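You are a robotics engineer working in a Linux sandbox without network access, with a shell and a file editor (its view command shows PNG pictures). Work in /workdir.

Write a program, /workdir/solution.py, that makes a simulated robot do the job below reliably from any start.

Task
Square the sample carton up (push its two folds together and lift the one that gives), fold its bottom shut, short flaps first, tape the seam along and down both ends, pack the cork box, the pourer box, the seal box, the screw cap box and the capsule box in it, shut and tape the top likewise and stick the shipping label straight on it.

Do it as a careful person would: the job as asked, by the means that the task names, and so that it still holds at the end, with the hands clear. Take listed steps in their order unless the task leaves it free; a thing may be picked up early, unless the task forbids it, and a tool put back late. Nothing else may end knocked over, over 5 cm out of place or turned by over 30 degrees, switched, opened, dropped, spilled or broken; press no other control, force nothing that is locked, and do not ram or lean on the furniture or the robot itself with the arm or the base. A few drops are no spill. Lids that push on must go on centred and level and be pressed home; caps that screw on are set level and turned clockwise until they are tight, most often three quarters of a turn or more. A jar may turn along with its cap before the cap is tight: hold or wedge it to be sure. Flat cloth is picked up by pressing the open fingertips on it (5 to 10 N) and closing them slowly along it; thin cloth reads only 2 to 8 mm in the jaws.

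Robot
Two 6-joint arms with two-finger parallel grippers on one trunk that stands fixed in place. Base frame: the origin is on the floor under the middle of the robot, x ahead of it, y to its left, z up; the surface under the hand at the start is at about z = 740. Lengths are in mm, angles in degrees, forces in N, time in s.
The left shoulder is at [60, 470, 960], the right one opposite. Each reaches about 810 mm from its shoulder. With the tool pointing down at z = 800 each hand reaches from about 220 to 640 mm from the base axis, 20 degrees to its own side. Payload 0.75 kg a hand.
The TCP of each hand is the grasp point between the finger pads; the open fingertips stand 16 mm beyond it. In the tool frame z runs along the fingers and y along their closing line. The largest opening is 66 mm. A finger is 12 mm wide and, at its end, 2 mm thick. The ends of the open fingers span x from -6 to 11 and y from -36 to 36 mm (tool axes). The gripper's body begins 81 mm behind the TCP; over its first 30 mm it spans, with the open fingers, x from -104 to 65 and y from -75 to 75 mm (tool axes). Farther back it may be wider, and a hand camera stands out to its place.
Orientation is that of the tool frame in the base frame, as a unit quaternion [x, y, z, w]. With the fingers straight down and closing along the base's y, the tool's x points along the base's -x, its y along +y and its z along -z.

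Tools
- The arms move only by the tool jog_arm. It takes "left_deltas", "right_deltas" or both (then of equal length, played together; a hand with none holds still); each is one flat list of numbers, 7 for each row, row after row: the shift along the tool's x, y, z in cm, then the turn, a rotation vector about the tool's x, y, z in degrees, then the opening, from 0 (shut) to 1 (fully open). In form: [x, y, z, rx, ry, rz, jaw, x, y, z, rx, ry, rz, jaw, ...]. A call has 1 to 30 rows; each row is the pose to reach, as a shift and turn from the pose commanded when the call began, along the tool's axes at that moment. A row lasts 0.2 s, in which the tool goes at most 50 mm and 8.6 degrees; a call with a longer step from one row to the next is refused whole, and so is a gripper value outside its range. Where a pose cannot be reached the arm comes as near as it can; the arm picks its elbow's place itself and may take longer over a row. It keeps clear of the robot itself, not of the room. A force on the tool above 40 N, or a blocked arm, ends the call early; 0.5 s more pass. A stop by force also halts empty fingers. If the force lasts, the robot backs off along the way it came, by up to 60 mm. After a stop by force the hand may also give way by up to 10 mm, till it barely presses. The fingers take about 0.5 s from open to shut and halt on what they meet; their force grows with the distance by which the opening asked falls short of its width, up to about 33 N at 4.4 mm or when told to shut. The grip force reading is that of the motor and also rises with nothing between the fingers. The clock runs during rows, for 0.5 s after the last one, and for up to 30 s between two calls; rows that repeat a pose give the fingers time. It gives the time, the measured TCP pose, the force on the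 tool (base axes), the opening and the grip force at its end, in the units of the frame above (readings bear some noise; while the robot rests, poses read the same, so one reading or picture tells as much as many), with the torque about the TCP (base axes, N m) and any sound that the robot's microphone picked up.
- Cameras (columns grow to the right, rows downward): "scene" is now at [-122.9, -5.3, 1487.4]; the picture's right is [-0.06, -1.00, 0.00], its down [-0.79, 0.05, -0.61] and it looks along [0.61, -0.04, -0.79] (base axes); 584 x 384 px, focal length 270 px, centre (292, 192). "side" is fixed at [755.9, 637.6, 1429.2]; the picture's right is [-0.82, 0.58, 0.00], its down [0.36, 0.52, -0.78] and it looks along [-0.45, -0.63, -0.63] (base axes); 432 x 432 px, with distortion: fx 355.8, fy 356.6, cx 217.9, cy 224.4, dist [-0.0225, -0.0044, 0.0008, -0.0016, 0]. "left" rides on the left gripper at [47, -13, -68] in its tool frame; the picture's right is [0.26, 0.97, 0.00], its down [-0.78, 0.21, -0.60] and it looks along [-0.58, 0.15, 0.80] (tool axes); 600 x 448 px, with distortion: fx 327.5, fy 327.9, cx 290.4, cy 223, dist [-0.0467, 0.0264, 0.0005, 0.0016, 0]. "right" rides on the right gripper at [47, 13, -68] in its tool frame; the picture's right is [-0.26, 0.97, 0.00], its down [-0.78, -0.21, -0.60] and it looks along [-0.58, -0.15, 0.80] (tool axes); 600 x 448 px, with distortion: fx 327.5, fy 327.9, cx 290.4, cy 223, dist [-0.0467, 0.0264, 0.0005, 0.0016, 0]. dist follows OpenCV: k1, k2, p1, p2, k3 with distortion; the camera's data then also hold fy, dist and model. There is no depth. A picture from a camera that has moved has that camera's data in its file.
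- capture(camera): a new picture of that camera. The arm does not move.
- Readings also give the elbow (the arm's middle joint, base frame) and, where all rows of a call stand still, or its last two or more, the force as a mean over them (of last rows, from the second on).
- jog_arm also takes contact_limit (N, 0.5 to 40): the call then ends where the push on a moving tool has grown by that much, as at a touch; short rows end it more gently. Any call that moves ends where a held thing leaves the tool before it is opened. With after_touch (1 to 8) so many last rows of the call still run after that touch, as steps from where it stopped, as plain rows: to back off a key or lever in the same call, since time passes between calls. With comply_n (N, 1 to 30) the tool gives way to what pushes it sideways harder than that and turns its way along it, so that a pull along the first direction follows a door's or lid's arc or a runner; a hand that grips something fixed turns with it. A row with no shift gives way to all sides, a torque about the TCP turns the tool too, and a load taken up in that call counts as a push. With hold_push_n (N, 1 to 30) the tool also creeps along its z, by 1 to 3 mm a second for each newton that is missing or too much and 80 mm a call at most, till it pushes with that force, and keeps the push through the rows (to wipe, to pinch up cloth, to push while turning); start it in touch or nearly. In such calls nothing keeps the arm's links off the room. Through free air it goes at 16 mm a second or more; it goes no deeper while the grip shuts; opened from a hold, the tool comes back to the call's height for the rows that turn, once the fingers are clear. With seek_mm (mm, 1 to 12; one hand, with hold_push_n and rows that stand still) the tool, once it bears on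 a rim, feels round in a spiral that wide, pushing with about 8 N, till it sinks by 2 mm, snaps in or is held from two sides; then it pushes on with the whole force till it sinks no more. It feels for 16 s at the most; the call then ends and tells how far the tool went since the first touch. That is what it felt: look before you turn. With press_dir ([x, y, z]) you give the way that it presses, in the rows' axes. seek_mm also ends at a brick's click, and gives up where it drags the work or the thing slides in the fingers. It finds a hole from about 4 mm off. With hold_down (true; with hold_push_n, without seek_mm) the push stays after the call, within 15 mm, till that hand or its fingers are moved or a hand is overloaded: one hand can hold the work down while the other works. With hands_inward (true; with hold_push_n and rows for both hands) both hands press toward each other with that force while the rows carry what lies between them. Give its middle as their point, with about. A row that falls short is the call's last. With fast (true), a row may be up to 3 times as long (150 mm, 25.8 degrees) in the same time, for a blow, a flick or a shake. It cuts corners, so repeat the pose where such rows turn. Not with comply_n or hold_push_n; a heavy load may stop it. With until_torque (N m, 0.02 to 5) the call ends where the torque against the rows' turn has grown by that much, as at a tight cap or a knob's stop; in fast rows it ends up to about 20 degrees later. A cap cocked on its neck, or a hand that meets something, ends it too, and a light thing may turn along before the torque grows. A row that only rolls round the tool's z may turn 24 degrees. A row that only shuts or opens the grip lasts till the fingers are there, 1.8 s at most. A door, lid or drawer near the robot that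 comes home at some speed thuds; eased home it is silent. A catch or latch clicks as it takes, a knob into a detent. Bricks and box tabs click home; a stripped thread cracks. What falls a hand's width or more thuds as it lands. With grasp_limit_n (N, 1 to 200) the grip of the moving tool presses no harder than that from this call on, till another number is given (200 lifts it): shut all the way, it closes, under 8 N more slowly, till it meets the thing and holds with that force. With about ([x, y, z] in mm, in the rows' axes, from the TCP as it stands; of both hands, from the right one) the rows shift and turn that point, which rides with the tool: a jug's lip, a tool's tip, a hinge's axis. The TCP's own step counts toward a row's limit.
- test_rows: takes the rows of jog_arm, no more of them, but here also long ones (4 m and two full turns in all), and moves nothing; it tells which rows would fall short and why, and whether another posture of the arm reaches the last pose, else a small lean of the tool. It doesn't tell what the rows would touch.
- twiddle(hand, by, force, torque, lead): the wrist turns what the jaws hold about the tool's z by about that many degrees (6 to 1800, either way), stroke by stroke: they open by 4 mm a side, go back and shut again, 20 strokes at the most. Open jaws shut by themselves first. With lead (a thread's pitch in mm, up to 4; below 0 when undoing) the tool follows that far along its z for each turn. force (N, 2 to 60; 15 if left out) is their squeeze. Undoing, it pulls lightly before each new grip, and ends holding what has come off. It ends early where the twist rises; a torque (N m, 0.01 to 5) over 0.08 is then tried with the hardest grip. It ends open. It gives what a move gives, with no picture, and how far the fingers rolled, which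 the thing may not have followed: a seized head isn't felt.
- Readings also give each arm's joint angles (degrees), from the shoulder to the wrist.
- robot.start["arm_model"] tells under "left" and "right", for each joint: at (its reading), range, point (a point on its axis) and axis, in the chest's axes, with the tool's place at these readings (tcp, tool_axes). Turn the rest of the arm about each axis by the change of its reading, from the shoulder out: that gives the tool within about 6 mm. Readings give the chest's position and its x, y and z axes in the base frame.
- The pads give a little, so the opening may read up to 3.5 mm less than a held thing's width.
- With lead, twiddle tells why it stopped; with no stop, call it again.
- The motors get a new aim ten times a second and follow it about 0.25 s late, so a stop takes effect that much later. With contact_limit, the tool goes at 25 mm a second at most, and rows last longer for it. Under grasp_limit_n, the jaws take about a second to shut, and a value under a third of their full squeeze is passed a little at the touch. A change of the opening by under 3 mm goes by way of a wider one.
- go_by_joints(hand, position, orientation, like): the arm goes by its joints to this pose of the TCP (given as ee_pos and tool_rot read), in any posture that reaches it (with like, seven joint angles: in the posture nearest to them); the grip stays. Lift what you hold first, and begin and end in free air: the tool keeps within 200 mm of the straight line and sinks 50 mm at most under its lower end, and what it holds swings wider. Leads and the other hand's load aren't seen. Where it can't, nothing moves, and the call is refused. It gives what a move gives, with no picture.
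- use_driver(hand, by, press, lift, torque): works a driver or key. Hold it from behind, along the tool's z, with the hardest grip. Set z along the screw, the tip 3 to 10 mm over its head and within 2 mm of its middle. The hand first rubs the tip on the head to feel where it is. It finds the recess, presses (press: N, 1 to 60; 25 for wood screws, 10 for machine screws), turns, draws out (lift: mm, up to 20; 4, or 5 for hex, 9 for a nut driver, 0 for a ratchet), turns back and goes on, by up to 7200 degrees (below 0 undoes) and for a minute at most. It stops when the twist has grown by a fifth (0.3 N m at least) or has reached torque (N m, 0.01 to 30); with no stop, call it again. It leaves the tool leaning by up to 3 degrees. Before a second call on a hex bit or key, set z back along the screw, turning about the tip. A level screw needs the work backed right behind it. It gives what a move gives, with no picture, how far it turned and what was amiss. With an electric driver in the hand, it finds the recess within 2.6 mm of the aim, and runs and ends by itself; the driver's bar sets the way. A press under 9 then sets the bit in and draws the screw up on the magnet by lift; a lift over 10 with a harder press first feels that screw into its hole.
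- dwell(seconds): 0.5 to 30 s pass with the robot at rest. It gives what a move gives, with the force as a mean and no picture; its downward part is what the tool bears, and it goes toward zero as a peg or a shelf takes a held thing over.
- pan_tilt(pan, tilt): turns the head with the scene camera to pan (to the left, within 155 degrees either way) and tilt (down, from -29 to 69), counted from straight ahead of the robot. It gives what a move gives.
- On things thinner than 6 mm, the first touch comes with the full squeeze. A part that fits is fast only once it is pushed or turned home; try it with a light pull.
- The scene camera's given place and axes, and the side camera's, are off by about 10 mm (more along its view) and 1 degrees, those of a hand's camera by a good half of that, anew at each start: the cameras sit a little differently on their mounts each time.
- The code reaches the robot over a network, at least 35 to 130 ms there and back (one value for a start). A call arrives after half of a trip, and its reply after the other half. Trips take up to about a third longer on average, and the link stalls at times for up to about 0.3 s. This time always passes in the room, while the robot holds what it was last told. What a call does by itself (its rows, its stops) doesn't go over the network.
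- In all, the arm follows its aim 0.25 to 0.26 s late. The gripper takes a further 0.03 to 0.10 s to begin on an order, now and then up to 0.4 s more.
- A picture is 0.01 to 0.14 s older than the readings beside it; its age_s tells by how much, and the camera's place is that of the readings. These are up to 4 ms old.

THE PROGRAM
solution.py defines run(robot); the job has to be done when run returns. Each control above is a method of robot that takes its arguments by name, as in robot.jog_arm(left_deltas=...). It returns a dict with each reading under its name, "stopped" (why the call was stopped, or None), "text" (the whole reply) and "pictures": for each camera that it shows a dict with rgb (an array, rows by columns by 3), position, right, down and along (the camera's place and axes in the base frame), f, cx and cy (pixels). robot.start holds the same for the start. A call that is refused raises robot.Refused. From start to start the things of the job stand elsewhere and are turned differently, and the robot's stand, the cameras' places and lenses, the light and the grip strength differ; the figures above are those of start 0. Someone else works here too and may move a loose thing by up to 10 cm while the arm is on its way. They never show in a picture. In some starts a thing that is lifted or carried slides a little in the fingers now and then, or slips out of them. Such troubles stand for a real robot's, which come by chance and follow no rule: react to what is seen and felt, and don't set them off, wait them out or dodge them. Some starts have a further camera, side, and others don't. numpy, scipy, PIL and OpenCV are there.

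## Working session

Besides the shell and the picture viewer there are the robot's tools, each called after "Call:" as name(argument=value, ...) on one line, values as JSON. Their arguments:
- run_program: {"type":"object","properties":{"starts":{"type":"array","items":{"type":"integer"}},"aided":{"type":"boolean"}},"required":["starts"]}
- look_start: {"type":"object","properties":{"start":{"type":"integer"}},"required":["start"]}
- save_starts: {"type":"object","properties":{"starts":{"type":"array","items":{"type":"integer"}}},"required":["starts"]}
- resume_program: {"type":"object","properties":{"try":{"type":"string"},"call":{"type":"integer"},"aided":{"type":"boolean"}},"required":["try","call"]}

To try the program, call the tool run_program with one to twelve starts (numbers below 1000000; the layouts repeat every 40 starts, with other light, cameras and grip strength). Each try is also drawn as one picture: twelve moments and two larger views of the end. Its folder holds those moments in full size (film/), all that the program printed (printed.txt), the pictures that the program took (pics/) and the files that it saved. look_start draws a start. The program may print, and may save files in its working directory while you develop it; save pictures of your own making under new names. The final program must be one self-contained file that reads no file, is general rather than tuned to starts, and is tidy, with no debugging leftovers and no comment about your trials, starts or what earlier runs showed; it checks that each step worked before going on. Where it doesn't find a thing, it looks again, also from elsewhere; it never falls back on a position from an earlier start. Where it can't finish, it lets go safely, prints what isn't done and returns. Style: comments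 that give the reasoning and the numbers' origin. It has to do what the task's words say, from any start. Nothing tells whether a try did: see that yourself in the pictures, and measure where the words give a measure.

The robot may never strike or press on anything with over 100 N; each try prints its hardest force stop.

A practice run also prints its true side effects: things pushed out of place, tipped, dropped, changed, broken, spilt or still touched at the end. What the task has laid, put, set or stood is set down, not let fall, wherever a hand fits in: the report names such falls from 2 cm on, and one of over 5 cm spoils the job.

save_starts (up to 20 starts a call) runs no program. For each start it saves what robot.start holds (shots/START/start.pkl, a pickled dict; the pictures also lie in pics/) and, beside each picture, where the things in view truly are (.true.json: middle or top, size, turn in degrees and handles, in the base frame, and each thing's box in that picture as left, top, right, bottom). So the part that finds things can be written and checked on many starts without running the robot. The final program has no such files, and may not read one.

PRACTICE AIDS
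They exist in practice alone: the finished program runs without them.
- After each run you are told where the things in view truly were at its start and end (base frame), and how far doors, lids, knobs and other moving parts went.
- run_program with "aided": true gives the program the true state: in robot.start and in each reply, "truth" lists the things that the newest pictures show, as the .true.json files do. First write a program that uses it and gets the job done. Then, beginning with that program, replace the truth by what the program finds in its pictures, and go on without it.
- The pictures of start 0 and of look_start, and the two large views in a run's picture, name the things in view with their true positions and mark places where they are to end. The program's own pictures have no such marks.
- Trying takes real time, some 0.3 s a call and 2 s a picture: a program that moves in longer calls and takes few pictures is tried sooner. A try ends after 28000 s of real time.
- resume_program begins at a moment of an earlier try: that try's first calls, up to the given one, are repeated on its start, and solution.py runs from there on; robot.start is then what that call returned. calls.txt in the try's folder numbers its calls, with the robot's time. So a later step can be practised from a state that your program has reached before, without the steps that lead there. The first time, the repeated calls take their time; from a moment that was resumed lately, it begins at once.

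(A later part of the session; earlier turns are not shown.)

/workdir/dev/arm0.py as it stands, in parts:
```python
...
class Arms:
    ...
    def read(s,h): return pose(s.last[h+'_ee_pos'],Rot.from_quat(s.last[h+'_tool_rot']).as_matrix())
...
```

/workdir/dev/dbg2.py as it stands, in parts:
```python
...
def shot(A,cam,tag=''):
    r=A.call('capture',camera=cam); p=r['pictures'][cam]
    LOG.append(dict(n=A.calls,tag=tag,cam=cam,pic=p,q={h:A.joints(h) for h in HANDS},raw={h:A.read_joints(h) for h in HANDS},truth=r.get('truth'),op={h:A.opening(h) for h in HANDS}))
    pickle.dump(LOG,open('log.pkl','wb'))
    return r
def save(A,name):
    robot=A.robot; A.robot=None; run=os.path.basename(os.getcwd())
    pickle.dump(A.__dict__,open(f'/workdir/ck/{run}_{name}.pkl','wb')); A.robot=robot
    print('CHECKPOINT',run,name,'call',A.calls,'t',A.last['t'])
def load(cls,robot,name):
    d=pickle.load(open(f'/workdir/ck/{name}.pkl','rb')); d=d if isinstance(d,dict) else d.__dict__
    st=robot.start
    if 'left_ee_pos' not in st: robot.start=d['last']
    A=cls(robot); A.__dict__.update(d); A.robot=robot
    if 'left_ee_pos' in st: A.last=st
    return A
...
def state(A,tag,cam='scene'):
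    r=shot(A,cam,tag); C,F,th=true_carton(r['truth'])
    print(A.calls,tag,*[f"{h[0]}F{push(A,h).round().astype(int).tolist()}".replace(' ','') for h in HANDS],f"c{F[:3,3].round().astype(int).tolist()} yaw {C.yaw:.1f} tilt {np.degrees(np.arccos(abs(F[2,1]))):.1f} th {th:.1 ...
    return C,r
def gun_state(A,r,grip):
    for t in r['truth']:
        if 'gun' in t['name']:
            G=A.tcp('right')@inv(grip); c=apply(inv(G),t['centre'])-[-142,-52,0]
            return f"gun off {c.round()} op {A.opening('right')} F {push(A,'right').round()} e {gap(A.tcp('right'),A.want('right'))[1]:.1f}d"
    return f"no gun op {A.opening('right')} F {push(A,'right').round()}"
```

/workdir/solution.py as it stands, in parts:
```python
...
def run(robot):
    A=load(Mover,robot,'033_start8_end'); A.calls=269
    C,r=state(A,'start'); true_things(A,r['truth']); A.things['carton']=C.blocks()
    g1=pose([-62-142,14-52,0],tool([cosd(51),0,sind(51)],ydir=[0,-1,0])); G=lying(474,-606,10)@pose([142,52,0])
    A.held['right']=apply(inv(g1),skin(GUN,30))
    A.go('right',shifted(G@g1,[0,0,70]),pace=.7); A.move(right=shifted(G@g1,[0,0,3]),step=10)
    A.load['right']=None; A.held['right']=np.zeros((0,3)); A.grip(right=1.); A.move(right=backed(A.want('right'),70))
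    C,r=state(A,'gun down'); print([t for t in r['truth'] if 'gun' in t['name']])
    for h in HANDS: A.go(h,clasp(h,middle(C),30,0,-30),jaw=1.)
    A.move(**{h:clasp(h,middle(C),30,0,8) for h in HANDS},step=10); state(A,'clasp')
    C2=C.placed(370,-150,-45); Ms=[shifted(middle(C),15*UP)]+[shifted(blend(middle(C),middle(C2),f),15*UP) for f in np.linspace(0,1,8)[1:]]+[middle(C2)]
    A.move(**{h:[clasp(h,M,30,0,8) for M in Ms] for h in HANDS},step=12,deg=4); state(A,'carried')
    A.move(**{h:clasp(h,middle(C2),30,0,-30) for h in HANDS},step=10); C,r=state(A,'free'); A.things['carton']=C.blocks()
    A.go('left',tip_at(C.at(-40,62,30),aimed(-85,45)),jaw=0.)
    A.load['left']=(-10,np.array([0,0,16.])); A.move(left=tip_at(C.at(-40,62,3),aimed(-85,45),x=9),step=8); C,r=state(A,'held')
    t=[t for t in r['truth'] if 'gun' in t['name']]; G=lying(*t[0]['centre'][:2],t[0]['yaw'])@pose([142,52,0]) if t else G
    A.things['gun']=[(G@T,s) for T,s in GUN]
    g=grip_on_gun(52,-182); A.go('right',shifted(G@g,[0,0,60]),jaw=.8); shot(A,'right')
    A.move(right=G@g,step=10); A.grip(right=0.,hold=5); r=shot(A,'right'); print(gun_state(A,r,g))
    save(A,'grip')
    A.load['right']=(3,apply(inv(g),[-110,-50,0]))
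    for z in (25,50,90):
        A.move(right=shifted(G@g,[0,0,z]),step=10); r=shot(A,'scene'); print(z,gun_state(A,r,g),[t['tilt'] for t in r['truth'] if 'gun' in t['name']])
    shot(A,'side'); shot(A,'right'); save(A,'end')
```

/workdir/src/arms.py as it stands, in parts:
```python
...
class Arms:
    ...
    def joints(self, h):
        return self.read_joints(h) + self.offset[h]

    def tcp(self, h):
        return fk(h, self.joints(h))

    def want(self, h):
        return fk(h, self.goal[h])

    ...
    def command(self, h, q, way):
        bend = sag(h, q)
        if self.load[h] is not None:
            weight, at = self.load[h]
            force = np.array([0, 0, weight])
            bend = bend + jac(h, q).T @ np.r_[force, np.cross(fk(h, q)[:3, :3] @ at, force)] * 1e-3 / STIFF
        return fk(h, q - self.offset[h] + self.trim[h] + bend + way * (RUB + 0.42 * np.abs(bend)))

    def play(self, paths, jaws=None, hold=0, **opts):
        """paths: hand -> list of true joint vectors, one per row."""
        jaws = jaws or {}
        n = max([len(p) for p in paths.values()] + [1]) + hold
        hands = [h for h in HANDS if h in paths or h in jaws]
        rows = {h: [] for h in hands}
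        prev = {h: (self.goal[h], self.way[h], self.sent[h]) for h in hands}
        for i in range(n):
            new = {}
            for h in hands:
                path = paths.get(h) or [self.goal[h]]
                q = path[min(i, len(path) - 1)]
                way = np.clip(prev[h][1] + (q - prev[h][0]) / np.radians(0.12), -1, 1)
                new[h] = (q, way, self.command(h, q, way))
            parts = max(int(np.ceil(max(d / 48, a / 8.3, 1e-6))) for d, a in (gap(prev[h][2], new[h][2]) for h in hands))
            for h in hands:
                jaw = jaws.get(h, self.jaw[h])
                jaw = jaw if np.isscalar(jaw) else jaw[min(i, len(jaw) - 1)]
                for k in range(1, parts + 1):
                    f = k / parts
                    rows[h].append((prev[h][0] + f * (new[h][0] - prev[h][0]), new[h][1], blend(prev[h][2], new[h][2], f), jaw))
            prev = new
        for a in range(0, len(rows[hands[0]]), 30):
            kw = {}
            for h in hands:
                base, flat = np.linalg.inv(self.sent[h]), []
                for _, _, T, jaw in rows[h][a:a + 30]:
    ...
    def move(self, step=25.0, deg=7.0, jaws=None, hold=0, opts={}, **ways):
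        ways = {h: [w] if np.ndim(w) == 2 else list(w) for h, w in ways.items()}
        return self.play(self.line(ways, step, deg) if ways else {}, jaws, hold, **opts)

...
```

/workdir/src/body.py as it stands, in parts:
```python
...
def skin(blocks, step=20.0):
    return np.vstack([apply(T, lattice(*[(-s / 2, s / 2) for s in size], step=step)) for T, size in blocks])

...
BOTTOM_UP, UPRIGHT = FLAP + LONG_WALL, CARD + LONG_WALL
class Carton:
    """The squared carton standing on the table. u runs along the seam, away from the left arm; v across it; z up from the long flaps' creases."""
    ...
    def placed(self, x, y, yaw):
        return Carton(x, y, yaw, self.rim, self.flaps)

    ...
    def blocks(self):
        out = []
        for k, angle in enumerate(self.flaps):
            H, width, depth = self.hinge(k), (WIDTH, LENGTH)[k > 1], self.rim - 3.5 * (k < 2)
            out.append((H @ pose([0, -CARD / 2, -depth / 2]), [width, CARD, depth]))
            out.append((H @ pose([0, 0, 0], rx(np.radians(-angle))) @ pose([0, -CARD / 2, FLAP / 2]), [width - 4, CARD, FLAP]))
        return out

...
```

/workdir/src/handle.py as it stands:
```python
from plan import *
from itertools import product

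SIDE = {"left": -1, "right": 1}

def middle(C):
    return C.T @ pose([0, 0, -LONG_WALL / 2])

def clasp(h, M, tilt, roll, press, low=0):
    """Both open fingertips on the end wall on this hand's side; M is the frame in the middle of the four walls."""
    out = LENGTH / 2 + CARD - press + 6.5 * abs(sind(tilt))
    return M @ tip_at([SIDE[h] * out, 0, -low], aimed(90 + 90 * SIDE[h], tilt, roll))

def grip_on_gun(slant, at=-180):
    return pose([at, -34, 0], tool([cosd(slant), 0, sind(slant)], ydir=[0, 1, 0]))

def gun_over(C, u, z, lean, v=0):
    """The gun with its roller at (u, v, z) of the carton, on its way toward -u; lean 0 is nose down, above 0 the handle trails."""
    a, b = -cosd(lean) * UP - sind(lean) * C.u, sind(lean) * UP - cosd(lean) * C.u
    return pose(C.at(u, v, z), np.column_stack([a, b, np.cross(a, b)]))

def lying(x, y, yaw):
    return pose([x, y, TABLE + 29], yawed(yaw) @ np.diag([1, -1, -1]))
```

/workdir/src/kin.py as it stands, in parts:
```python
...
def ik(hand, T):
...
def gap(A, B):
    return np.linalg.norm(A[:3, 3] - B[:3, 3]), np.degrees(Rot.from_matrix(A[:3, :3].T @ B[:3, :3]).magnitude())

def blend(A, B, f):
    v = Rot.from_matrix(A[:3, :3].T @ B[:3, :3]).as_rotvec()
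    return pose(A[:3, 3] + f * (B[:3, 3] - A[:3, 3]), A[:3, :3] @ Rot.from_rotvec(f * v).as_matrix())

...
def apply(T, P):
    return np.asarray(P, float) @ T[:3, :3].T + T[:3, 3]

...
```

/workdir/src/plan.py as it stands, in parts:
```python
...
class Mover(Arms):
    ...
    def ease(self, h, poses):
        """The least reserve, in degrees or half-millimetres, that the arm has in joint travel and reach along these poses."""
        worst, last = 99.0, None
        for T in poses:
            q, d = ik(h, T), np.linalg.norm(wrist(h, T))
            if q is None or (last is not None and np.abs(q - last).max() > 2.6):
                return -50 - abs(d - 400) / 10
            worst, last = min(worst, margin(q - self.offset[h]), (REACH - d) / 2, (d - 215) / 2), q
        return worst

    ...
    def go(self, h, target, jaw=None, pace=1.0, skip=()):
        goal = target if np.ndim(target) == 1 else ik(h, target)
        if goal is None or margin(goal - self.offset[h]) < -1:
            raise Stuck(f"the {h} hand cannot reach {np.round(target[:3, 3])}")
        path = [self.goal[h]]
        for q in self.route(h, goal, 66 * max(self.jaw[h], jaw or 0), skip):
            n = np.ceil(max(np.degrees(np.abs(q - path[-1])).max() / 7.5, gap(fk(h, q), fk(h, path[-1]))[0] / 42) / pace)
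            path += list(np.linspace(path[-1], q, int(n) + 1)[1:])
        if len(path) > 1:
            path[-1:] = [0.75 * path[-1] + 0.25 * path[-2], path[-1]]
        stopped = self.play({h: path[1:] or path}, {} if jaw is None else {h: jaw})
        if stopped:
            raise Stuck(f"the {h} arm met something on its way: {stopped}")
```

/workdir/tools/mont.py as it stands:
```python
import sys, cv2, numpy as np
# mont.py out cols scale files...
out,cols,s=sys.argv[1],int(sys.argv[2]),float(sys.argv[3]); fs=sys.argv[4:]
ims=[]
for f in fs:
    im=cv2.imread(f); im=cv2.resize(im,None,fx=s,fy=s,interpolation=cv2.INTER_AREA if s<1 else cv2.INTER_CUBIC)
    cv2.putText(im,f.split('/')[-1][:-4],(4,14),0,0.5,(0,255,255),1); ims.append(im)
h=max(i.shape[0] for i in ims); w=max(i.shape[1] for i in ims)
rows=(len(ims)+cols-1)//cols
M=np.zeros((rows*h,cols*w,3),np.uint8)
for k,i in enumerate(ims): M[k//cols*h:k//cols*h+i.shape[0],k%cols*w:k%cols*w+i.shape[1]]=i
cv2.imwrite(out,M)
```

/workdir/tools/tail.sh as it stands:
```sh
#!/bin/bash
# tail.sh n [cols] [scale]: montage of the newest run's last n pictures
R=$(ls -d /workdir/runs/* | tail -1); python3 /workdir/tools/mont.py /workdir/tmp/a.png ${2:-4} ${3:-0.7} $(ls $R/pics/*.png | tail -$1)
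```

View /workdir/tmp/a.png

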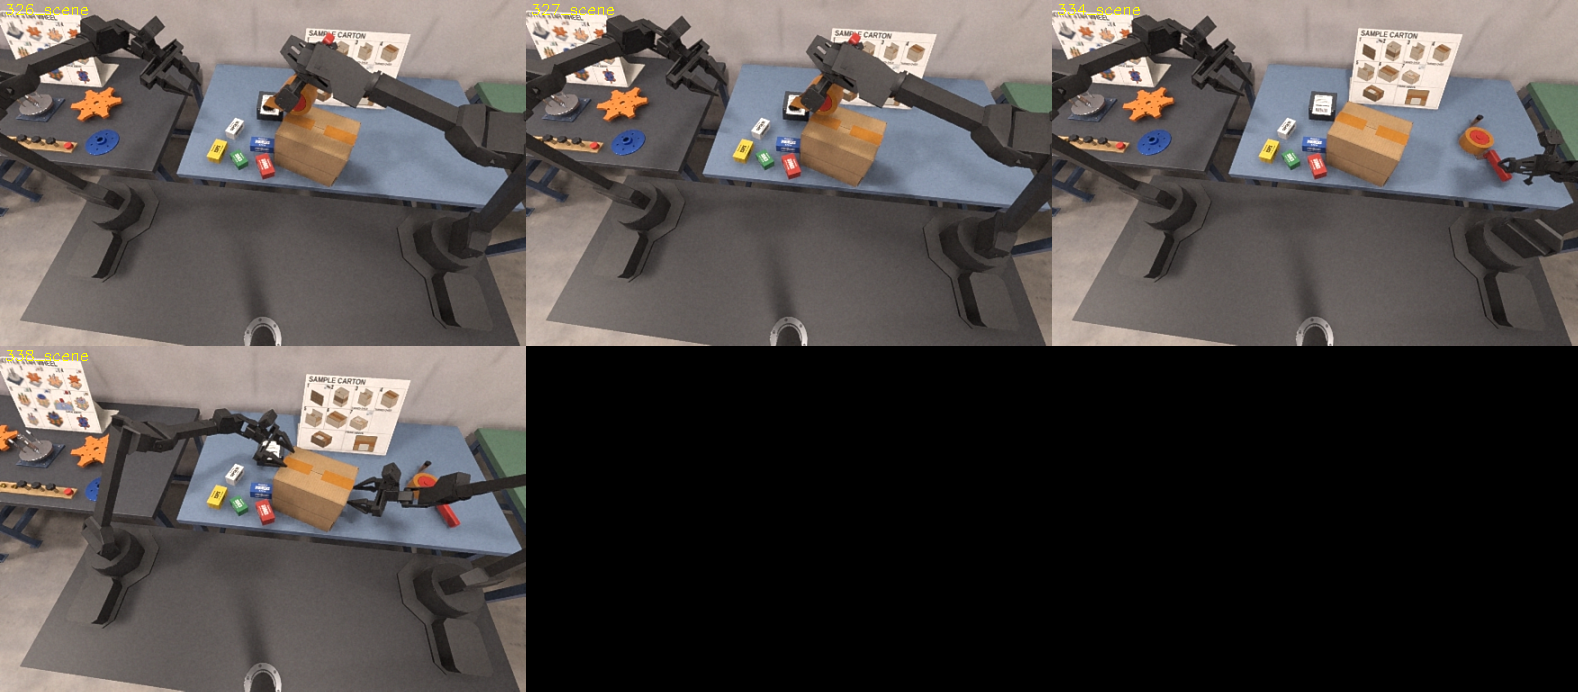

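```bash
cd /workdir && cut -c1-400 runs/033_start8/printed.txt | head -4; cat > tmp/t.py <<'E'
import sys; sys.path[:0]=['/workdir/dev']
from dbg2 import *
class R: start={}
for n in ('032_start8_end','033_start8_free'):
  A=load(Mover,R,n)
  for h in HANDS: print(np.degrees(A.goal[h]),np.degrees(A.joints(h)),A.want(h)[:3,3],A.tcp(h)[:3,3],gap(A.want(h),A.tcp(h)))
print(A.last['text'])
L=pickle.load(open('runs/035_start8/log.pkl','rb'))
for d in L: print(np.degrees(d['q']['left']),fk('left',d['q']['left'])[:3,3])
E
python3 tmp/t.py; tail -14 runs/033_start8/calls.txt | cut -c1-200 | head -3;  grep -n "^24[01]" runs/033_start8/calls.txt | cut -c1-300
```

```text
241 left off lF[-20 29  8] rF[2 1 2] c[ 389 -121  875] yaw -110 th 89.9 bb=90 fb=90 lb=90 rb=90 
CHECKPOINT 033_start8 free call 241 t 258.3
call 242 None ['heard: snap, rip, rip']
244 (-70, 196) gun off(a,b,c) [14.  3. -1.] tilt 91 op 22.0 F [-1. -2.  3.] [-0. -1.  6.] 2.3d C [307.0, -91.0, 876.0] yaw -110.0 t 
[-42.2  46.6  53.6 -52.9  66.6  84.6] [-42.3  47.4  50.8 -48.9  67.   82.5] [416.3 -49.6 946.6] [423.9 -48.1 944.9] (7.957386270875831, 3.2677802959044633)
[ 62.6 -17.2 106.7 -51.3  72.  -79.3] [ 62.5 -17.4 106.3 -49.8  71.8 -79.7] [ 344.  -244.6 1148.7] [ 342.  -242.5 1148.7] (2.889584776683985, 1.524751816429763)
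[-11.6   1.3 102.  -51.2  88.5 105.8] [-42.3  47.4  50.8 -48.9  67.   82.5] [ 356.3  250.4 1066.6] [423.9 -48.1 944.9] (329.3876652929963, 3.2677802959044686)
[ 64.2  -3.2  96.6 -51.9  74.  -79.2] [ 62.5 -17.4 106.3 -49.8  71.8 -79.7] [ 365.9 -184.5 1123.7] [ 342.  -242.5 1148.7] (67.50949606721449, 5.835980977864353)
t: 250.0
left_ee_pos: [416.2, -45.7, 935.6]
left_tool_rot: [0.769, 0.507, -0.319, 0.225]
left_force: [-1.7, 0.7, 19.0]
left_wrist_torque: [0.0, 0.42, 0.04]
left_opening: 40.3
left_gripper_force: 0.0
left_joint angles: [43.1, 47.8, 0.0, 50.4, 45.6, 68.7, -82.4]
left_elbow: [251.8, 291.0, 1117.2]
right_ee_pos: [338.7, -248.3, 1132.7]
right_tool_rot: [0.877, -0.268, 0.389, -0.092]
right_force: [-2.6, -3.5, -9.1]
right_wrist_torque: [0.08, -0.18, 0.15]
right_opening: 21.7
right_gripper_force: 24.0
right_joint angles: [60.1, -17.5, 0.0, 106.6, -43.8, 71.8, -79.0]
right_elbow: [43.0, -498.9, 1263.9]
right joints allow a turn about the tool's z of: [250.0, -90.0]
chest position: [-0.3, -0.0, 960.1]
chest axes: [[1.0, 0.0, 0.0002], [0.0, 1.0, 0.0], [-0.0002, 0.0, 1.0]]
head pan, tilt: [6.7, 59.7]
stops so far: 1, the hardest at 40 N
[ -8.8  -2.  104.8 -58.   89.3 109.4] [ 350.8  253.8 1091.2]
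[ -8.8  -2.1 104.9 -58.   89.4 109.5] [ 350.2  254.1 1092. ]
[-35.4  44.2  66.9 -73.4  65.8 107.9] [439.1 -13.6 946.8]
256 269.8 s capture
257 270.8 s jog_arm
258 270.9 s capture
240:240 258.3 s jog_arm
241:241 258.4 s capture
```

```bash
cd /workdir && grep -h "^call" runs/02[5-9]_start8/printed.txt runs/03[12]_start8/printed.txt | cut -c1-420; cat runs/032_start8/solution.py; sed -n '1,3p;238,241p' runs/033_start8/calls.txt
```

```text
call 160 stopped in row 4 (left hand): the force on the tool passed its limit at 40 N (the readings are from after the stop); the commanded pose is now the measured one []
call 196 None ['heard: rip']
call 214 None ['heard: rip']
call 226 None ['heard: rip']
call 230 None ['heard: rip']
import sys; sys.path[:0]=['/workdir/dev','/workdir/tmp']
from e6 import *
def run(robot):
    A=load(robot,'029_start8_end'); A.calls=201
    g=pose([-6,-4,0])@grasp(51); S=Up((389,-121),-110)
    for u,z,psi in ((170,190,5),(170,235,20),(100,235,20),(100,203,20),(100,196,20),(100,190,20),(70,190,20),(40,190,20),(30,235,20)):
        s=A.move(right=work(S,u,z,psi)@g,step=6); tp(A,(u,z),('left','side','scene'))
        if s: break
    save(A,'end')
1 1.8 s go_by_joints
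2 3.9 s go_by_joints
3 6.0 s jog_arm
238 252.2 s jog_arm
239 254.2 s jog_arm
240 258.3 s jog_arm
241 258.4 s capture
```

```bash
cd /workdir && python3 - <<'E'
s=open('src/arms.py').read()
s=s.replace('''                for h in hands:
                    self.goal[h] = self.joints(h)
                    self.sent[h] = self.command(h, self.goal[h], np.zeros(6))
                return reply["stopped"]
''','''                for h in hands:
                    self.load[h] = self.load[h] if self.load[h] and self.load[h][0] > 0 else None
                    self.way[h] = np.zeros(6)
                    self.resync(h)
                return reply["stopped"]

    def resync(self, h):
        self.goal[h], self.trim[h] = self.joints(h), np.zeros(6)
        self.sent[h] = self.command(h, self.goal[h], self.way[h])
''')
open('src/arms.py','w').write(s)
s=open('src/plan.py').read()
s=s.replace('''        path = [self.goal[h]]
        for q in self.route''','''        if gap(self.tcp(h), self.want(h))[0] > 9:
            self.resync(h)
        self.trim[h] = np.zeros(6)
        path = [self.goal[h]]
        for q in self.route''')
open('src/plan.py','w').write(s)
s=open('solution.py').read()
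s=s.replace("middle(C),30,0","middle(C),42,0").replace("M,30,0","M,42,0").replace("middle(C2),30,0","middle(C2),42,0")
open('solution.py','w').write(s)
E
cat > tmp/t.py <<'E'
import sys; sys.path[:0]=['/workdir/dev']
from dbg2 import *
from handle import *
class R: start={}
A=load(Mover,R,'033_start8_end')
C=Carton(389,-121,-110,BOTTOM_UP,[90]*4); C2=C.placed(370,-150,-45)
for t in (30,42,50): print([np.degrees(ik('left',clasp('left',blend(middle(C),middle(C2),f),t,0,8)))[3:].round().tolist() for f in np.linspace(0,1,8)])
E
python3 tmp/t.py
```

```text
[[-67.0, 65.0, 107.0], [-76.0, 53.0, 112.0], [-88.0, 42.0, 118.0], [-105.0, 31.0, 127.0], [-132.0, 22.0, 144.0], [-176.0, 18.0, 177.0], [138.0, 20.0, -148.0], [108.0, 29.0, -127.0]]
[[-52.0, 64.0, 95.0], [-57.0, 51.0, 94.0], [-62.0, 38.0, 92.0], [-67.0, 26.0, 88.0], [-69.0, 14.0, 80.0], [-19.0, 3.0, 20.0], [66.0, 12.0, -75.0], [66.0, 24.0, -85.0]]
[[-42.0, 65.0, 86.0], [-44.0, 52.0, 82.0], [-44.0, 41.0, 75.0], [-42.0, 30.0, 63.0], [-31.0, 21.0, 42.0], [-3.0, 17.0, 4.0], [27.0, 20.0, -36.0], [39.0, 29.0, -58.0]]
```

```bash
cd /workdir && sed -i 's/middle(C),42,0/middle(C),TL[h],0/g; s/M,42,0/M,TL[h],0/; s/middle(C2),42,0/middle(C2),TL[h],0/; s/^def run/TL={"left":50,"right":35}\ndef run/' solution.py && sed -i 's/np.abs(q - last).max() > 2.6/np.abs(q - last).max() > 1.6/' src/plan.py && sed -i 's/A.calls=269/A.calls=269; A.resync("left")/' solution.py
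```

```text
(no output)
```

Call:
resume_program(try="033_start8", call=269, aided=true)

```text
start 8: the program ran to its end; ended at 336 s after 32 calls; force stops 0; side effects: sample carton back bottom is still touched; carton gun is still touched; picture: runs/036_start8/film.png
truly, at the start (base frame, mm): sample carton middle [445.0, -165.0, 742.0], turned -90.0 degrees; cork box middle [326.0, 32.0, 759.0], turned -162.0 degrees; sample carton inside top [400.0, -165.0, 828.0], turned -90.0 degrees; pourer box middle [420.0, 50.0, 760.0], turned -93.0 degrees; seal box middle [342.0, 160.0, 757.0], turned -141.0 degrees; screw cap box middle [372.0, 253.0, 758.0], turned -11.0 degrees; capsule box middle [498.0, 204.0, 760.0], turned -21.0 degrees; shipping label middle [605.0, 60.0, 815.0], turned -90.0 degrees; sample carton left bottom flap middle [355.0, -130.0, 749.0], turned to 0.0 degrees (shut 90.0, open 0.0); sample carton front bottom flap middle [351.0, -165.0, 742.0], turned to 0.0 degrees (shut 90.0, open 0.0); sample carton left wall middle [445.0, -130.0, 749.0], turned to 2.0 degrees (shut 90.0, open 0.0); sample carton left top flap middle [535.0, -130.0, 749.0], turned to 0.0 degrees (shut 90.0, open 0.0); sample carton back bottom flap middle [351.0, -335.0, 752.0], turned to 0.0 degrees (shut 90.0, open 0.0); sample carton front top flap middle [539.0, -165.0, 742.0], turned to 0.0 degrees (shut 90.0, open 0.0); sample carton back wall middle [445.0, -335.0, 752.0], turned to 178.0 degrees (shut 90.0, open 0.0); sample carton right bottom flap middle [355.0, -370.0, 745.0], turned to -0.0 degrees (shut 90.0, open 0.0)
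truly, at the end (base frame, mm): sample carton middle [298.0, -220.0, 876.0], turned -46.0 degrees; cork box middle [322.0, 53.0, 759.0], turned -155.0 degrees; sample carton inside top [360.0, -159.0, 920.0], turned -46.0 degrees; pourer box middle [424.0, 74.0, 760.0], turned -90.0 degrees; seal box middle [342.0, 160.0, 757.0], turned -141.0 degrees; screw cap box middle [372.0, 253.0, 758.0], turned -11.0 degrees; capsule box middle [498.0, 204.0, 760.0], turned -21.0 degrees; shipping label middle [605.0, 60.0, 815.0], turned -90.0 degrees; sample carton back bottom flap middle [392.0, -129.0, 926.0], turned to 90.0 degrees (shut 90.0, open 0.0); red tape gun middle [482.0, -604.0, 853.0], turned 10.0 degrees; sample carton left bottom flap middle [305.0, -103.0, 923.0], turned to 89.7 degrees (shut 90.0, open 0.0); sample carton left wall middle [275.0, -72.0, 876.0], turned to 89.8 degrees (shut 90.0, open 0.0); sample carton front bottom flap middle [329.0, -190.0, 926.0], turned to 89.7 degrees (shut 90.0, open 0.0); sample carton right bottom flap middle [416.0, -216.0, 923.0], turned to 89.7 degrees (shut 90.0, open 0.0); sample carton left top flap middle [275.0, -72.0, 786.0], turned to 0.1 degrees (shut 90.0, open 0.0); sample carton right wall middle [446.0, -246.0, 876.0], turned to 89.8 degrees (shut 90.0, open 0.0)
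truly, parts that move: sample carton left bottom flap turns from 90 (shut) to 0 (open) degrees: 0 at the start, 0 to 89.7 on the way, 89.7 at the end; sample carton front bottom flap turns from 90 (shut) to 0 (open) degrees: 0 at the start, 0 to 90 on the way, 89.7 at the end; sample carton left wall turns from 90 (shut) to 0 (open) degrees: 2 at the start, 2 to 89.9 on the way, 89.8 at the end; sample carton left top flap turns from 90 (shut) to 0 (open) degrees: 0 at the start, 0 to 0.1 on the way, 0.1 at the end; sample carton back bottom flap turns from 90 (shut) to 0 (open) degrees: 0 at the start, 0 to 90 on the way, 90 at the end; sample carton front top flap turns from 90 (shut) to 0 (open) degrees: 0 at the start, 0 to 0.9 on the way, 0.9 at the end; sample carton back wall turns from 90 (shut) to 0 (open) degrees: 178 at the start, 90.1 to 178 on the way, 90.2 at the end; sample carton right bottom flap turns from 90 (shut) to 0 (open) degrees: -0 at the start, -0 to 89.7 on the way, 89.7 at the end
270 start lF[0,0,0] rF[4,3,2] c[389, -121, 876] yaw -110.3 tilt 0.1 th 89.9 [90, 90, 90, 90]
276 gun down lF[-1,1,1] rF[1,1,1] c[389, -122, 876] yaw -110.2 tilt 0.1 th 89.9 [90, 0, 90, 90]
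[{'name': 'red tape gun', 'centre': [478.0, -603.0, 769.0], 'size': [307.0, 125.0, 58.0], 'yaw': 14.0, 'tilt': 0, 'foot_top_z': [740.0, 798.0], 'handles': [[392.0, -643.0, 769.0]]}]
280 clasp lF[1,2,0] rF[0,-2,0] c[392, -117, 876] yaw -110.4 tilt 0.0 th 89.9 [90, 90, 90, 90]
282 carried lF[-1,0,0] rF[-2,-5,1] c[369, -151, 876] yaw -46.1 tilt 0.0 th 89.9 [90, 90, 90, 90]
284 free lF[2,-3,-2] rF[-2,-1,2] c[369, -150, 876] yaw -45.6 tilt 0.0 th 89.9 [90, 90, 90, 90]
287 held lF[-9,15,4] rF[0,0,0] c[363, -156, 876] yaw -45.5 tilt 0.1 th 89.9 [90, 90, 90, 90]
gun off [ 5. -3.  0.] op 22.0 F [0. 1. 0.] e 0.2d
CHECKPOINT 036_start8 grip call 293 t 331.1
25 gun off [ 6. -2.  7.] op 21.7 F [-1.  0.  2.] e 0.6d [9]
50 gun off [ 6. -1. 12.] op 21.7 F [-2.  1.  2.] e 0.7d [16]
90 gun off [ 5. -2. 12.] op 21.7 F [ 0. -0.  2.] e 0.8d [16]
CHECKPOINT 036_start8 end call 301 t 335.6
```

```bash
cd /workdir && tools/tail.sh 9 3 0.9
```

```text
(no output)
```

View /workdir/tmp/a.png

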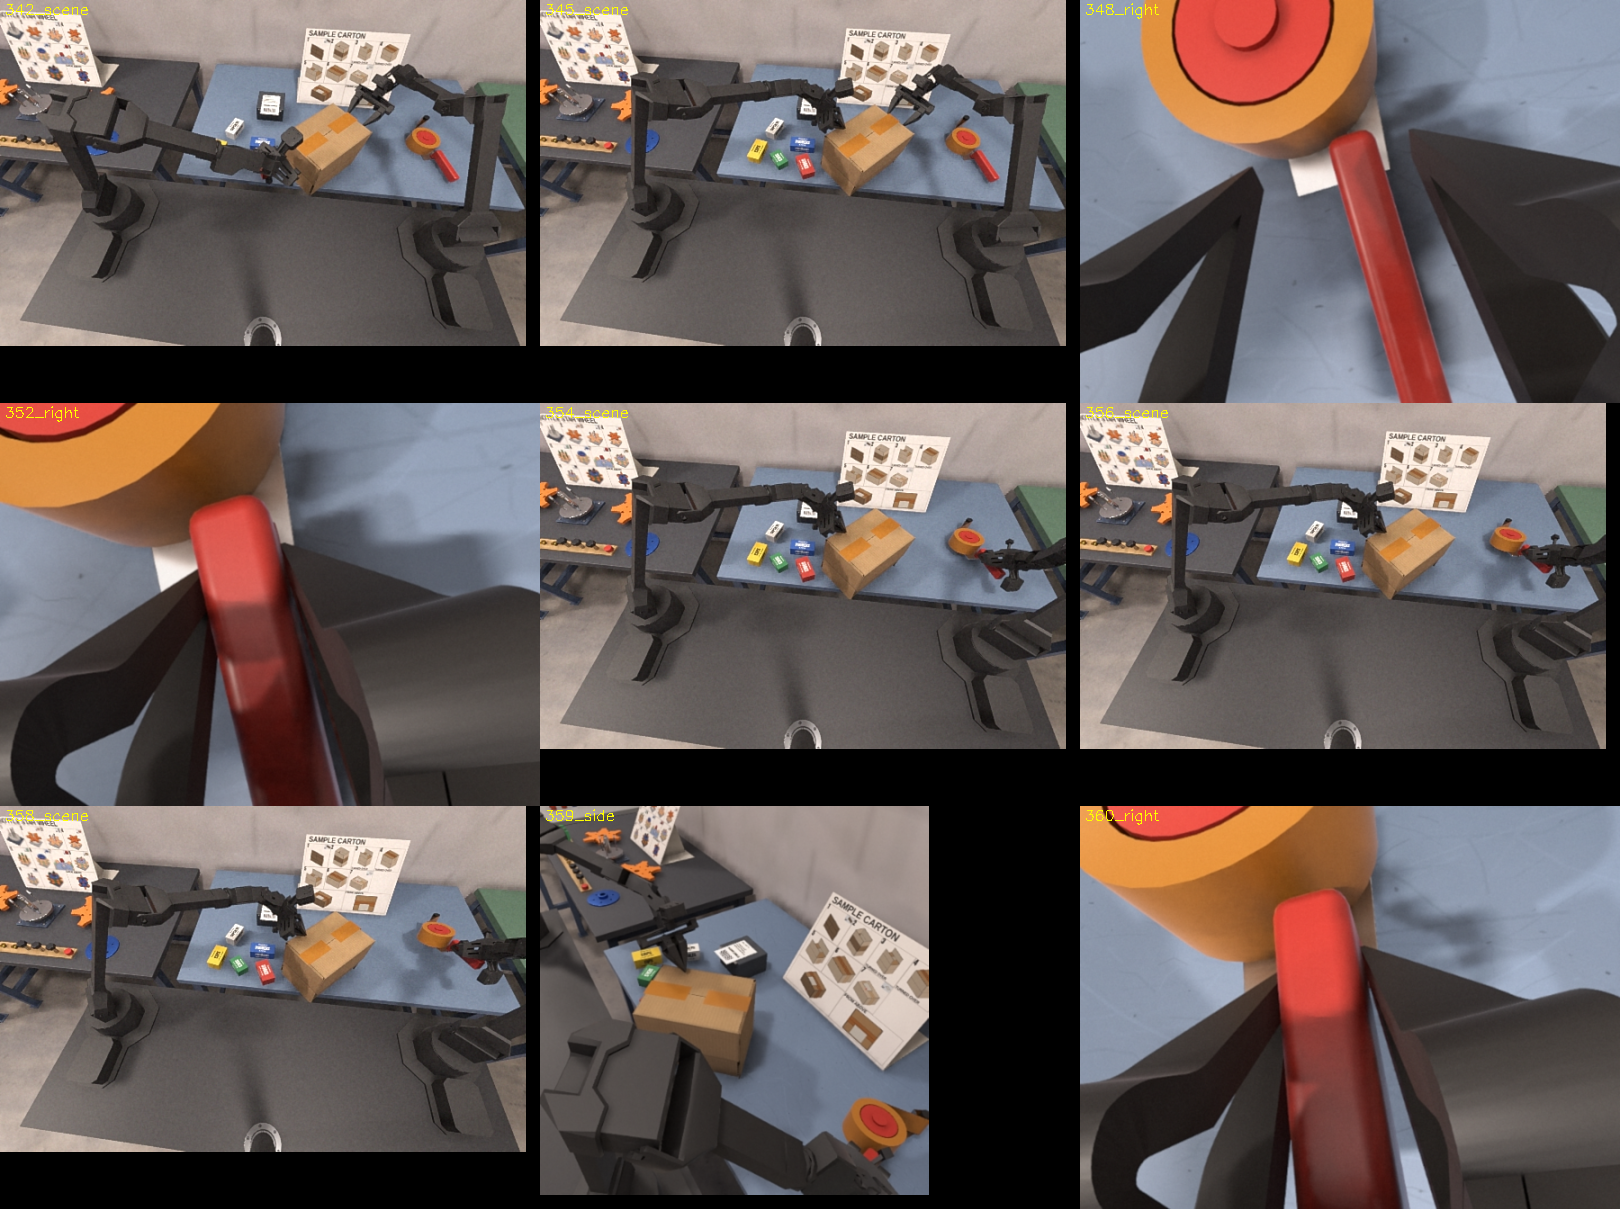

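```bash
cd /workdir && cat > tmp/t.py <<'E'
import sys; sys.path[:0]=['/workdir/dev']
from dbg2 import *
class R: start={}
A=load(Mover,R,'036_start8_end')
for h in HANDS: print(np.degrees(A.goal[h]),np.degrees(A.joints(h)),A.want(h)[:3,3],A.tcp(h)[:3,3],gap(A.want(h),A.tcp(h)))
print(A.last['text'][:420])
L=pickle.load(open('runs/036_start8/log.pkl','rb'))
for d in L: print(d['n'],np.degrees(d['q']['left']),fk('left',d['q']['left'])[:3,3])
E
python3 tmp/t.py; sed -n '280,292p' runs/036_start8/calls.txt | tr '\n' ';'
```

```text
[-52.1  35.1  70.9 -36.6  40.1  54.2] [-52.5  34.3  72.7 -37.2  40.6  54.3] [385.1 -72.9 947.7] [374.7 -69.8 943.5] (11.62854329509998, 1.6077514810147686)
[-35.3  11.3 127.5  66.3  28.6  78. ] [-35.4  11.  127.1  66.6  29.1  77.9] [ 437.7 -630.7  859. ] [ 441.  -631.2  864.2] (6.183495660284822, 0.815557080674829)
t: 335.6
left_ee_pos: [367.2, -68.9, 936.5]
left_tool_rot: [0.651, 0.671, -0.245, 0.257]
left_force: [-5.5, 6.3, 31.6]
left_wrist_torque: [0.07, 0.1, -0.12]
left_opening: 0.0
left_gripper_force: 17.4
left_joint angles: [53.4, 34.6, 0.0, 72.3, 33.9, 42.2, -54.2]
left_elbow: [191.0, 294.0, 1173.0]
right_ee_pos: [440.2, -646.8, 869.9]
right_tool_rot: [0.935, 0.013, 0.352, -0.037]
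right_force: [1.0, -0.4, -10.3]
right_wr
270 [ -8.8  -2.  104.8 -58.   89.3 109.4] [ 350.8  253.8 1091.2]
276 [ -8.8  -2.1 104.9 -58.   89.4 109.5] [ 350.2  254.1 1092. ]
280 [-38.9  45.8  60.6 -41.8  65.4  86.5] [440.2   8.  887.9]
282 [-74.1  28.6  91.7  38.7  29.3 -57.7] [274.2 -58.3 889.5]
284 [-76.1  23.7 100.5  45.6  27.7 -66.9] [252.2 -31.7 888.9]
287 [-52.1  34.1  72.7 -36.8  41.   54.1] [377.7 -66.3 944.2]
290 [-52.5  34.2  72.8 -37.2  40.5  54.3] [375.3 -69.4 943.9]
293 [-52.5  34.2  72.7 -37.1  40.5  54.3] [375.1 -69.5 943.6]
295 [-52.5  34.2  72.7 -37.2  40.6  54.3] [374.9 -69.7 943.6]
297 [-52.5  34.3  72.7 -37.2  40.6  54.3] [374.8 -69.7 943.6]
299 [-52.5  34.3  72.7 -37.2  40.6  54.3] [374.7 -69.8 943.5]
300 [-52.5  34.3  72.7 -37.2  40.6  54.3] [374.7 -69.8 943.5]
301 [-52.5  34.3  72.7 -37.2  40.6  54.3] [374.7 -69.8 943.5]
280 299.8 s capture;281 305.5 s jog_arm;282 305.6 s capture;283 307.1 s jog_arm;284 307.2 s capture;285 311.9 s jog_arm;286 313.3 s jog_arm;287 313.4 s capture;288 320.9 s jog_arm;289 326.9 s jog_arm;290 327.0 s capture;291 329.1 s jog_arm;292 331.1 s jog_arm;
```

```bash
cd /workdir && cat > solution.py <<'E'
import sys; sys.path[:0]=['/workdir/dev']
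from dbg2 import *
from handle import *
def run(robot):
    A=load(Mover,robot,'036_start8_end'); A.calls=301
    C,r=state(A,'start'); A.things['carton']=C.blocks(); del A.things['gun']
    g=grip_on_gun(36.5,-187); A.held['right']=apply(inv(g),skin(GUN,30)); A.load['right']=(3,apply(inv(g),[-110,-50,0]))
    def to(u,z,l,cams=('scene',),step=6):
        s=A.move(right=gun_over(C,u,z,l,-30)@g,step=step,deg=4)
        for c in cams: r=shot(A,c)
        P=apply(inv(C.T),(A.tcp('right')@inv(g))[:3,3]); print(A.calls,(u,z,l),P.round(),gun_state(A,r,g)); return s
    A.go('right',gun_over(C,165,-65,45,-30)@g,pace=.7); to(155,-65,45,('right','scene')); save(A,'pre')
    for w in ((137,-65,45),(128,-65,45),(128,-45,45),(120,-45,45),(120,-20,45)): to(*w)
    to(160,-20,45,('right','scene'))
    state(A,'end'); save(A,'end')
E
```

```text
(no output)
```

Call:
resume_program(try="036_start8", call=301, aided=true)

```text
start 8: the program ran to its end; ended at 358 s after 20 calls; force stops 0; side effects: sample carton back bottom is still touched; carton gun is still touched; picture: runs/037_start8/film.png
truly, at the start (base frame, mm): sample carton middle [445.0, -165.0, 742.0], turned -90.0 degrees; cork box middle [326.0, 32.0, 759.0], turned -162.0 degrees; sample carton inside top [400.0, -165.0, 828.0], turned -90.0 degrees; pourer box middle [420.0, 50.0, 760.0], turned -93.0 degrees; seal box middle [342.0, 160.0, 757.0], turned -141.0 degrees; screw cap box middle [372.0, 253.0, 758.0], turned -11.0 degrees; capsule box middle [498.0, 204.0, 760.0], turned -21.0 degrees; shipping label middle [605.0, 60.0, 815.0], turned -90.0 degrees; sample carton left bottom flap middle [355.0, -130.0, 749.0], turned to 0.0 degrees (shut 90.0, open 0.0); sample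 carton front bottom flap middle [351.0, -165.0, 742.0], turned to 0.0 degrees (shut 90.0, open 0.0); sample carton left wall middle [445.0, -130.0, 749.0], turned to 2.0 degrees (shut 90.0, open 0.0); sample carton left top flap middle [535.0, -130.0, 749.0], turned to 0.0 degrees (shut 90.0, open 0.0); sample carton back bottom flap middle [351.0, -335.0, 752.0], turned to 0.0 degrees (shut 90.0, open 0.0); sample carton front top flap middle [539.0, -165.0, 742.0], turned to 0.0 degrees (shut 90.0, open 0.0); sample carton back wall middle [445.0, -335.0, 752.0], turned to 178.0 degrees (shut 90.0, open 0.0); sample carton right bottom flap middle [355.0, -370.0, 745.0], turned to -0.0 degrees (shut 90.0, open 0.0)
truly, at the end (base frame, mm): sample carton middle [298.0, -220.0, 876.0], turned -46.0 degrees; cork box middle [322.0, 53.0, 759.0], turned -155.0 degrees; sample carton inside top [360.0, -160.0, 920.0], turned -46.0 degrees; pourer box middle [424.0, 74.0, 760.0], turned -90.0 degrees; seal box middle [342.0, 160.0, 757.0], turned -141.0 degrees; screw cap box middle [372.0, 253.0, 758.0], turned -11.0 degrees; capsule box middle [498.0, 204.0, 760.0], turned -21.0 degrees; shipping label middle [605.0, 60.0, 815.0], turned -90.0 degrees; sample carton back bottom flap middle [392.0, -130.0, 926.0], turned to 90.0 degrees (shut 90.0, open 0.0); red tape gun middle [542.0, -389.0, 970.0], turned 133.0 degrees; sample carton left bottom flap middle [305.0, -104.0, 923.0], turned to 89.8 degrees (shut 90.0, open 0.0); sample carton back wall middle [423.0, -100.0, 876.0], turned to 90.3 degrees (shut 90.0, open 0.0); sample carton left wall middle [275.0, -73.0, 876.0], turned to 89.7 degrees (shut 90.0, open 0.0); sample carton front bottom flap middle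 [329.0, -190.0, 927.0], turned to 89.6 degrees (shut 90.0, open 0.0); sample carton right bottom flap middle [416.0, -216.0, 923.0], turned to 89.8 degrees (shut 90.0, open 0.0); sample carton back top flap middle [427.0, -95.0, 782.0], turned to -8.1 degrees (shut 90.0, open 0.0)
truly, parts that move: sample carton left bottom flap turns from 90 (shut) to 0 (open) degrees: 0 at the start, 0 to 89.8 on the way, 89.8 at the end; sample carton front bottom flap turns from 90 (shut) to 0 (open) degrees: 0 at the start, 0 to 90 on the way, 89.6 at the end; sample carton left wall turns from 90 (shut) to 0 (open) degrees: 2 at the start, 2 to 89.9 on the way, 89.7 at the end; sample carton left top flap turns from 90 (shut) to 0 (open) degrees: 0 at the start, 0 to 0 on the way, 0 at the end; sample carton back bottom flap turns from 90 (shut) to 0 (open) degrees: 0 at the start, 0 to 90 on the way, 90 at the end; sample carton front top flap turns from 90 (shut) to 0 (open) degrees: 0 at the start, 0 to 0.9 on the way, 0.9 at the end; sample carton back wall turns from 90 (shut) to 0 (open) degrees: 178 at the start, 90.1 to 178 on the way, 90.3 at the end; sample carton right bottom flap turns from 90 (shut) to 0 (open) degrees: -0 at the start, -0 to 89.8 on the way, 89.8 at the end
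302 start lF[-9,13,3] rF[1,-1,2] c[360, -159, 876] yaw -45.7 tilt 0.1 th 89.8 [90, 90, 90, 90]
307 (155, -65, 45) [153. -26. -57.] gun off [ 8.  1. -1.] op 21.7 F [0. 0. 1.] e 1.4d
CHECKPOINT 037_start8 pre call 307 t 348.0
309 (137, -65, 45) [140. -24. -58.] gun off [ 7.  1. -1.] op 21.7 F [ 0. -2.  1.] e 2.0d
311 (128, -65, 45) [138. -25. -60.] gun off [ 7.  1. -0.] op 21.7 F [ 0. -4.  1.] e 2.5d
313 (128, -45, 45) [137. -31. -44.] gun off [ 7.  1. -1.] op 22.0 F [ 2. -3.  1.] e 1.7d
315 (120, -45, 45) [134. -27. -41.] gun off [ 7. -0. -1.] op 22.0 F [ 3. -4.  1.] e 2.7d
317 (120, -20, 45) [133. -33. -20.] gun off [ 5. -1. -1.] op 22.3 F [-2. -5.  2.] e 2.5d
320 (160, -20, 45) [158. -30. -16.] gun off [ 7. -0. -1.] op 22.0 F [0. 0. 1.] e 0.4d
321 end lF[-8,13,3] rF[0,0,1] c[360, -160, 876] yaw -45.6 tilt 0.1 th 89.7 [90, 90, 90, 90]
CHECKPOINT 037_start8 end call 321 t 357.6
```

```bash
cd /workdir && tools/tail.sh 6 3 0.9
```

```text
(no output)
```

View /workdir/tmp/a.png

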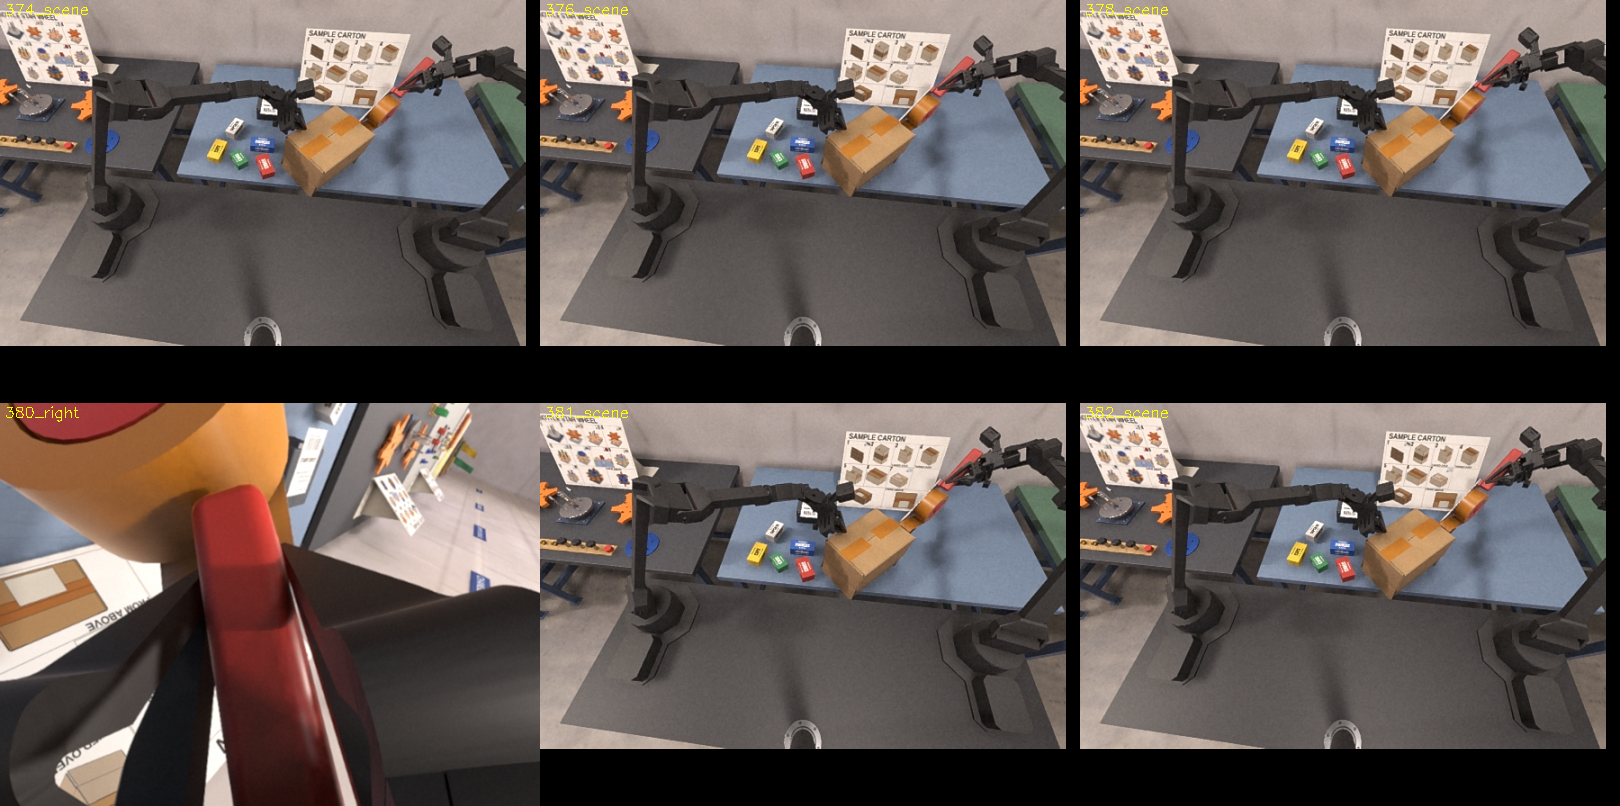

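```bash
cd /workdir && cat > solution.py <<'E'
import sys; sys.path[:0]=['/workdir/dev']
from dbg2 import *
from handle import *
def run(robot):
    A=load(Mover,robot,'037_start8_end'); A.calls=321
    C,r=state(A,'start'); A.things['carton']=C.blocks()
    g=grip_on_gun(36.5,-194)
    def to(u,z,l,cams=('scene',),step=6):
        s=A.move(right=gun_over(C,u,z,l,-30)@g,step=step,deg=4)
        for c in cams: r=shot(A,c)
        P=apply(inv(C.T),(A.tcp('right')@inv(g))[:3,3]); print(A.calls,(u,z,l),P.round(),gun_state(A,r,g),A.last['right_force']); return s
    to(200,0,55,step=15); to(155,-70,70,step=15)
    for w in ((137,-70,70),(130,-70,70),(130,-30,70),(150,-30,70),(150,-70,85),(130,-70,85),(130,-30,85),(190,0,60)): to(*w)
    state(A,'end'); save(A,'end')
E
```

```text
(no output)
```

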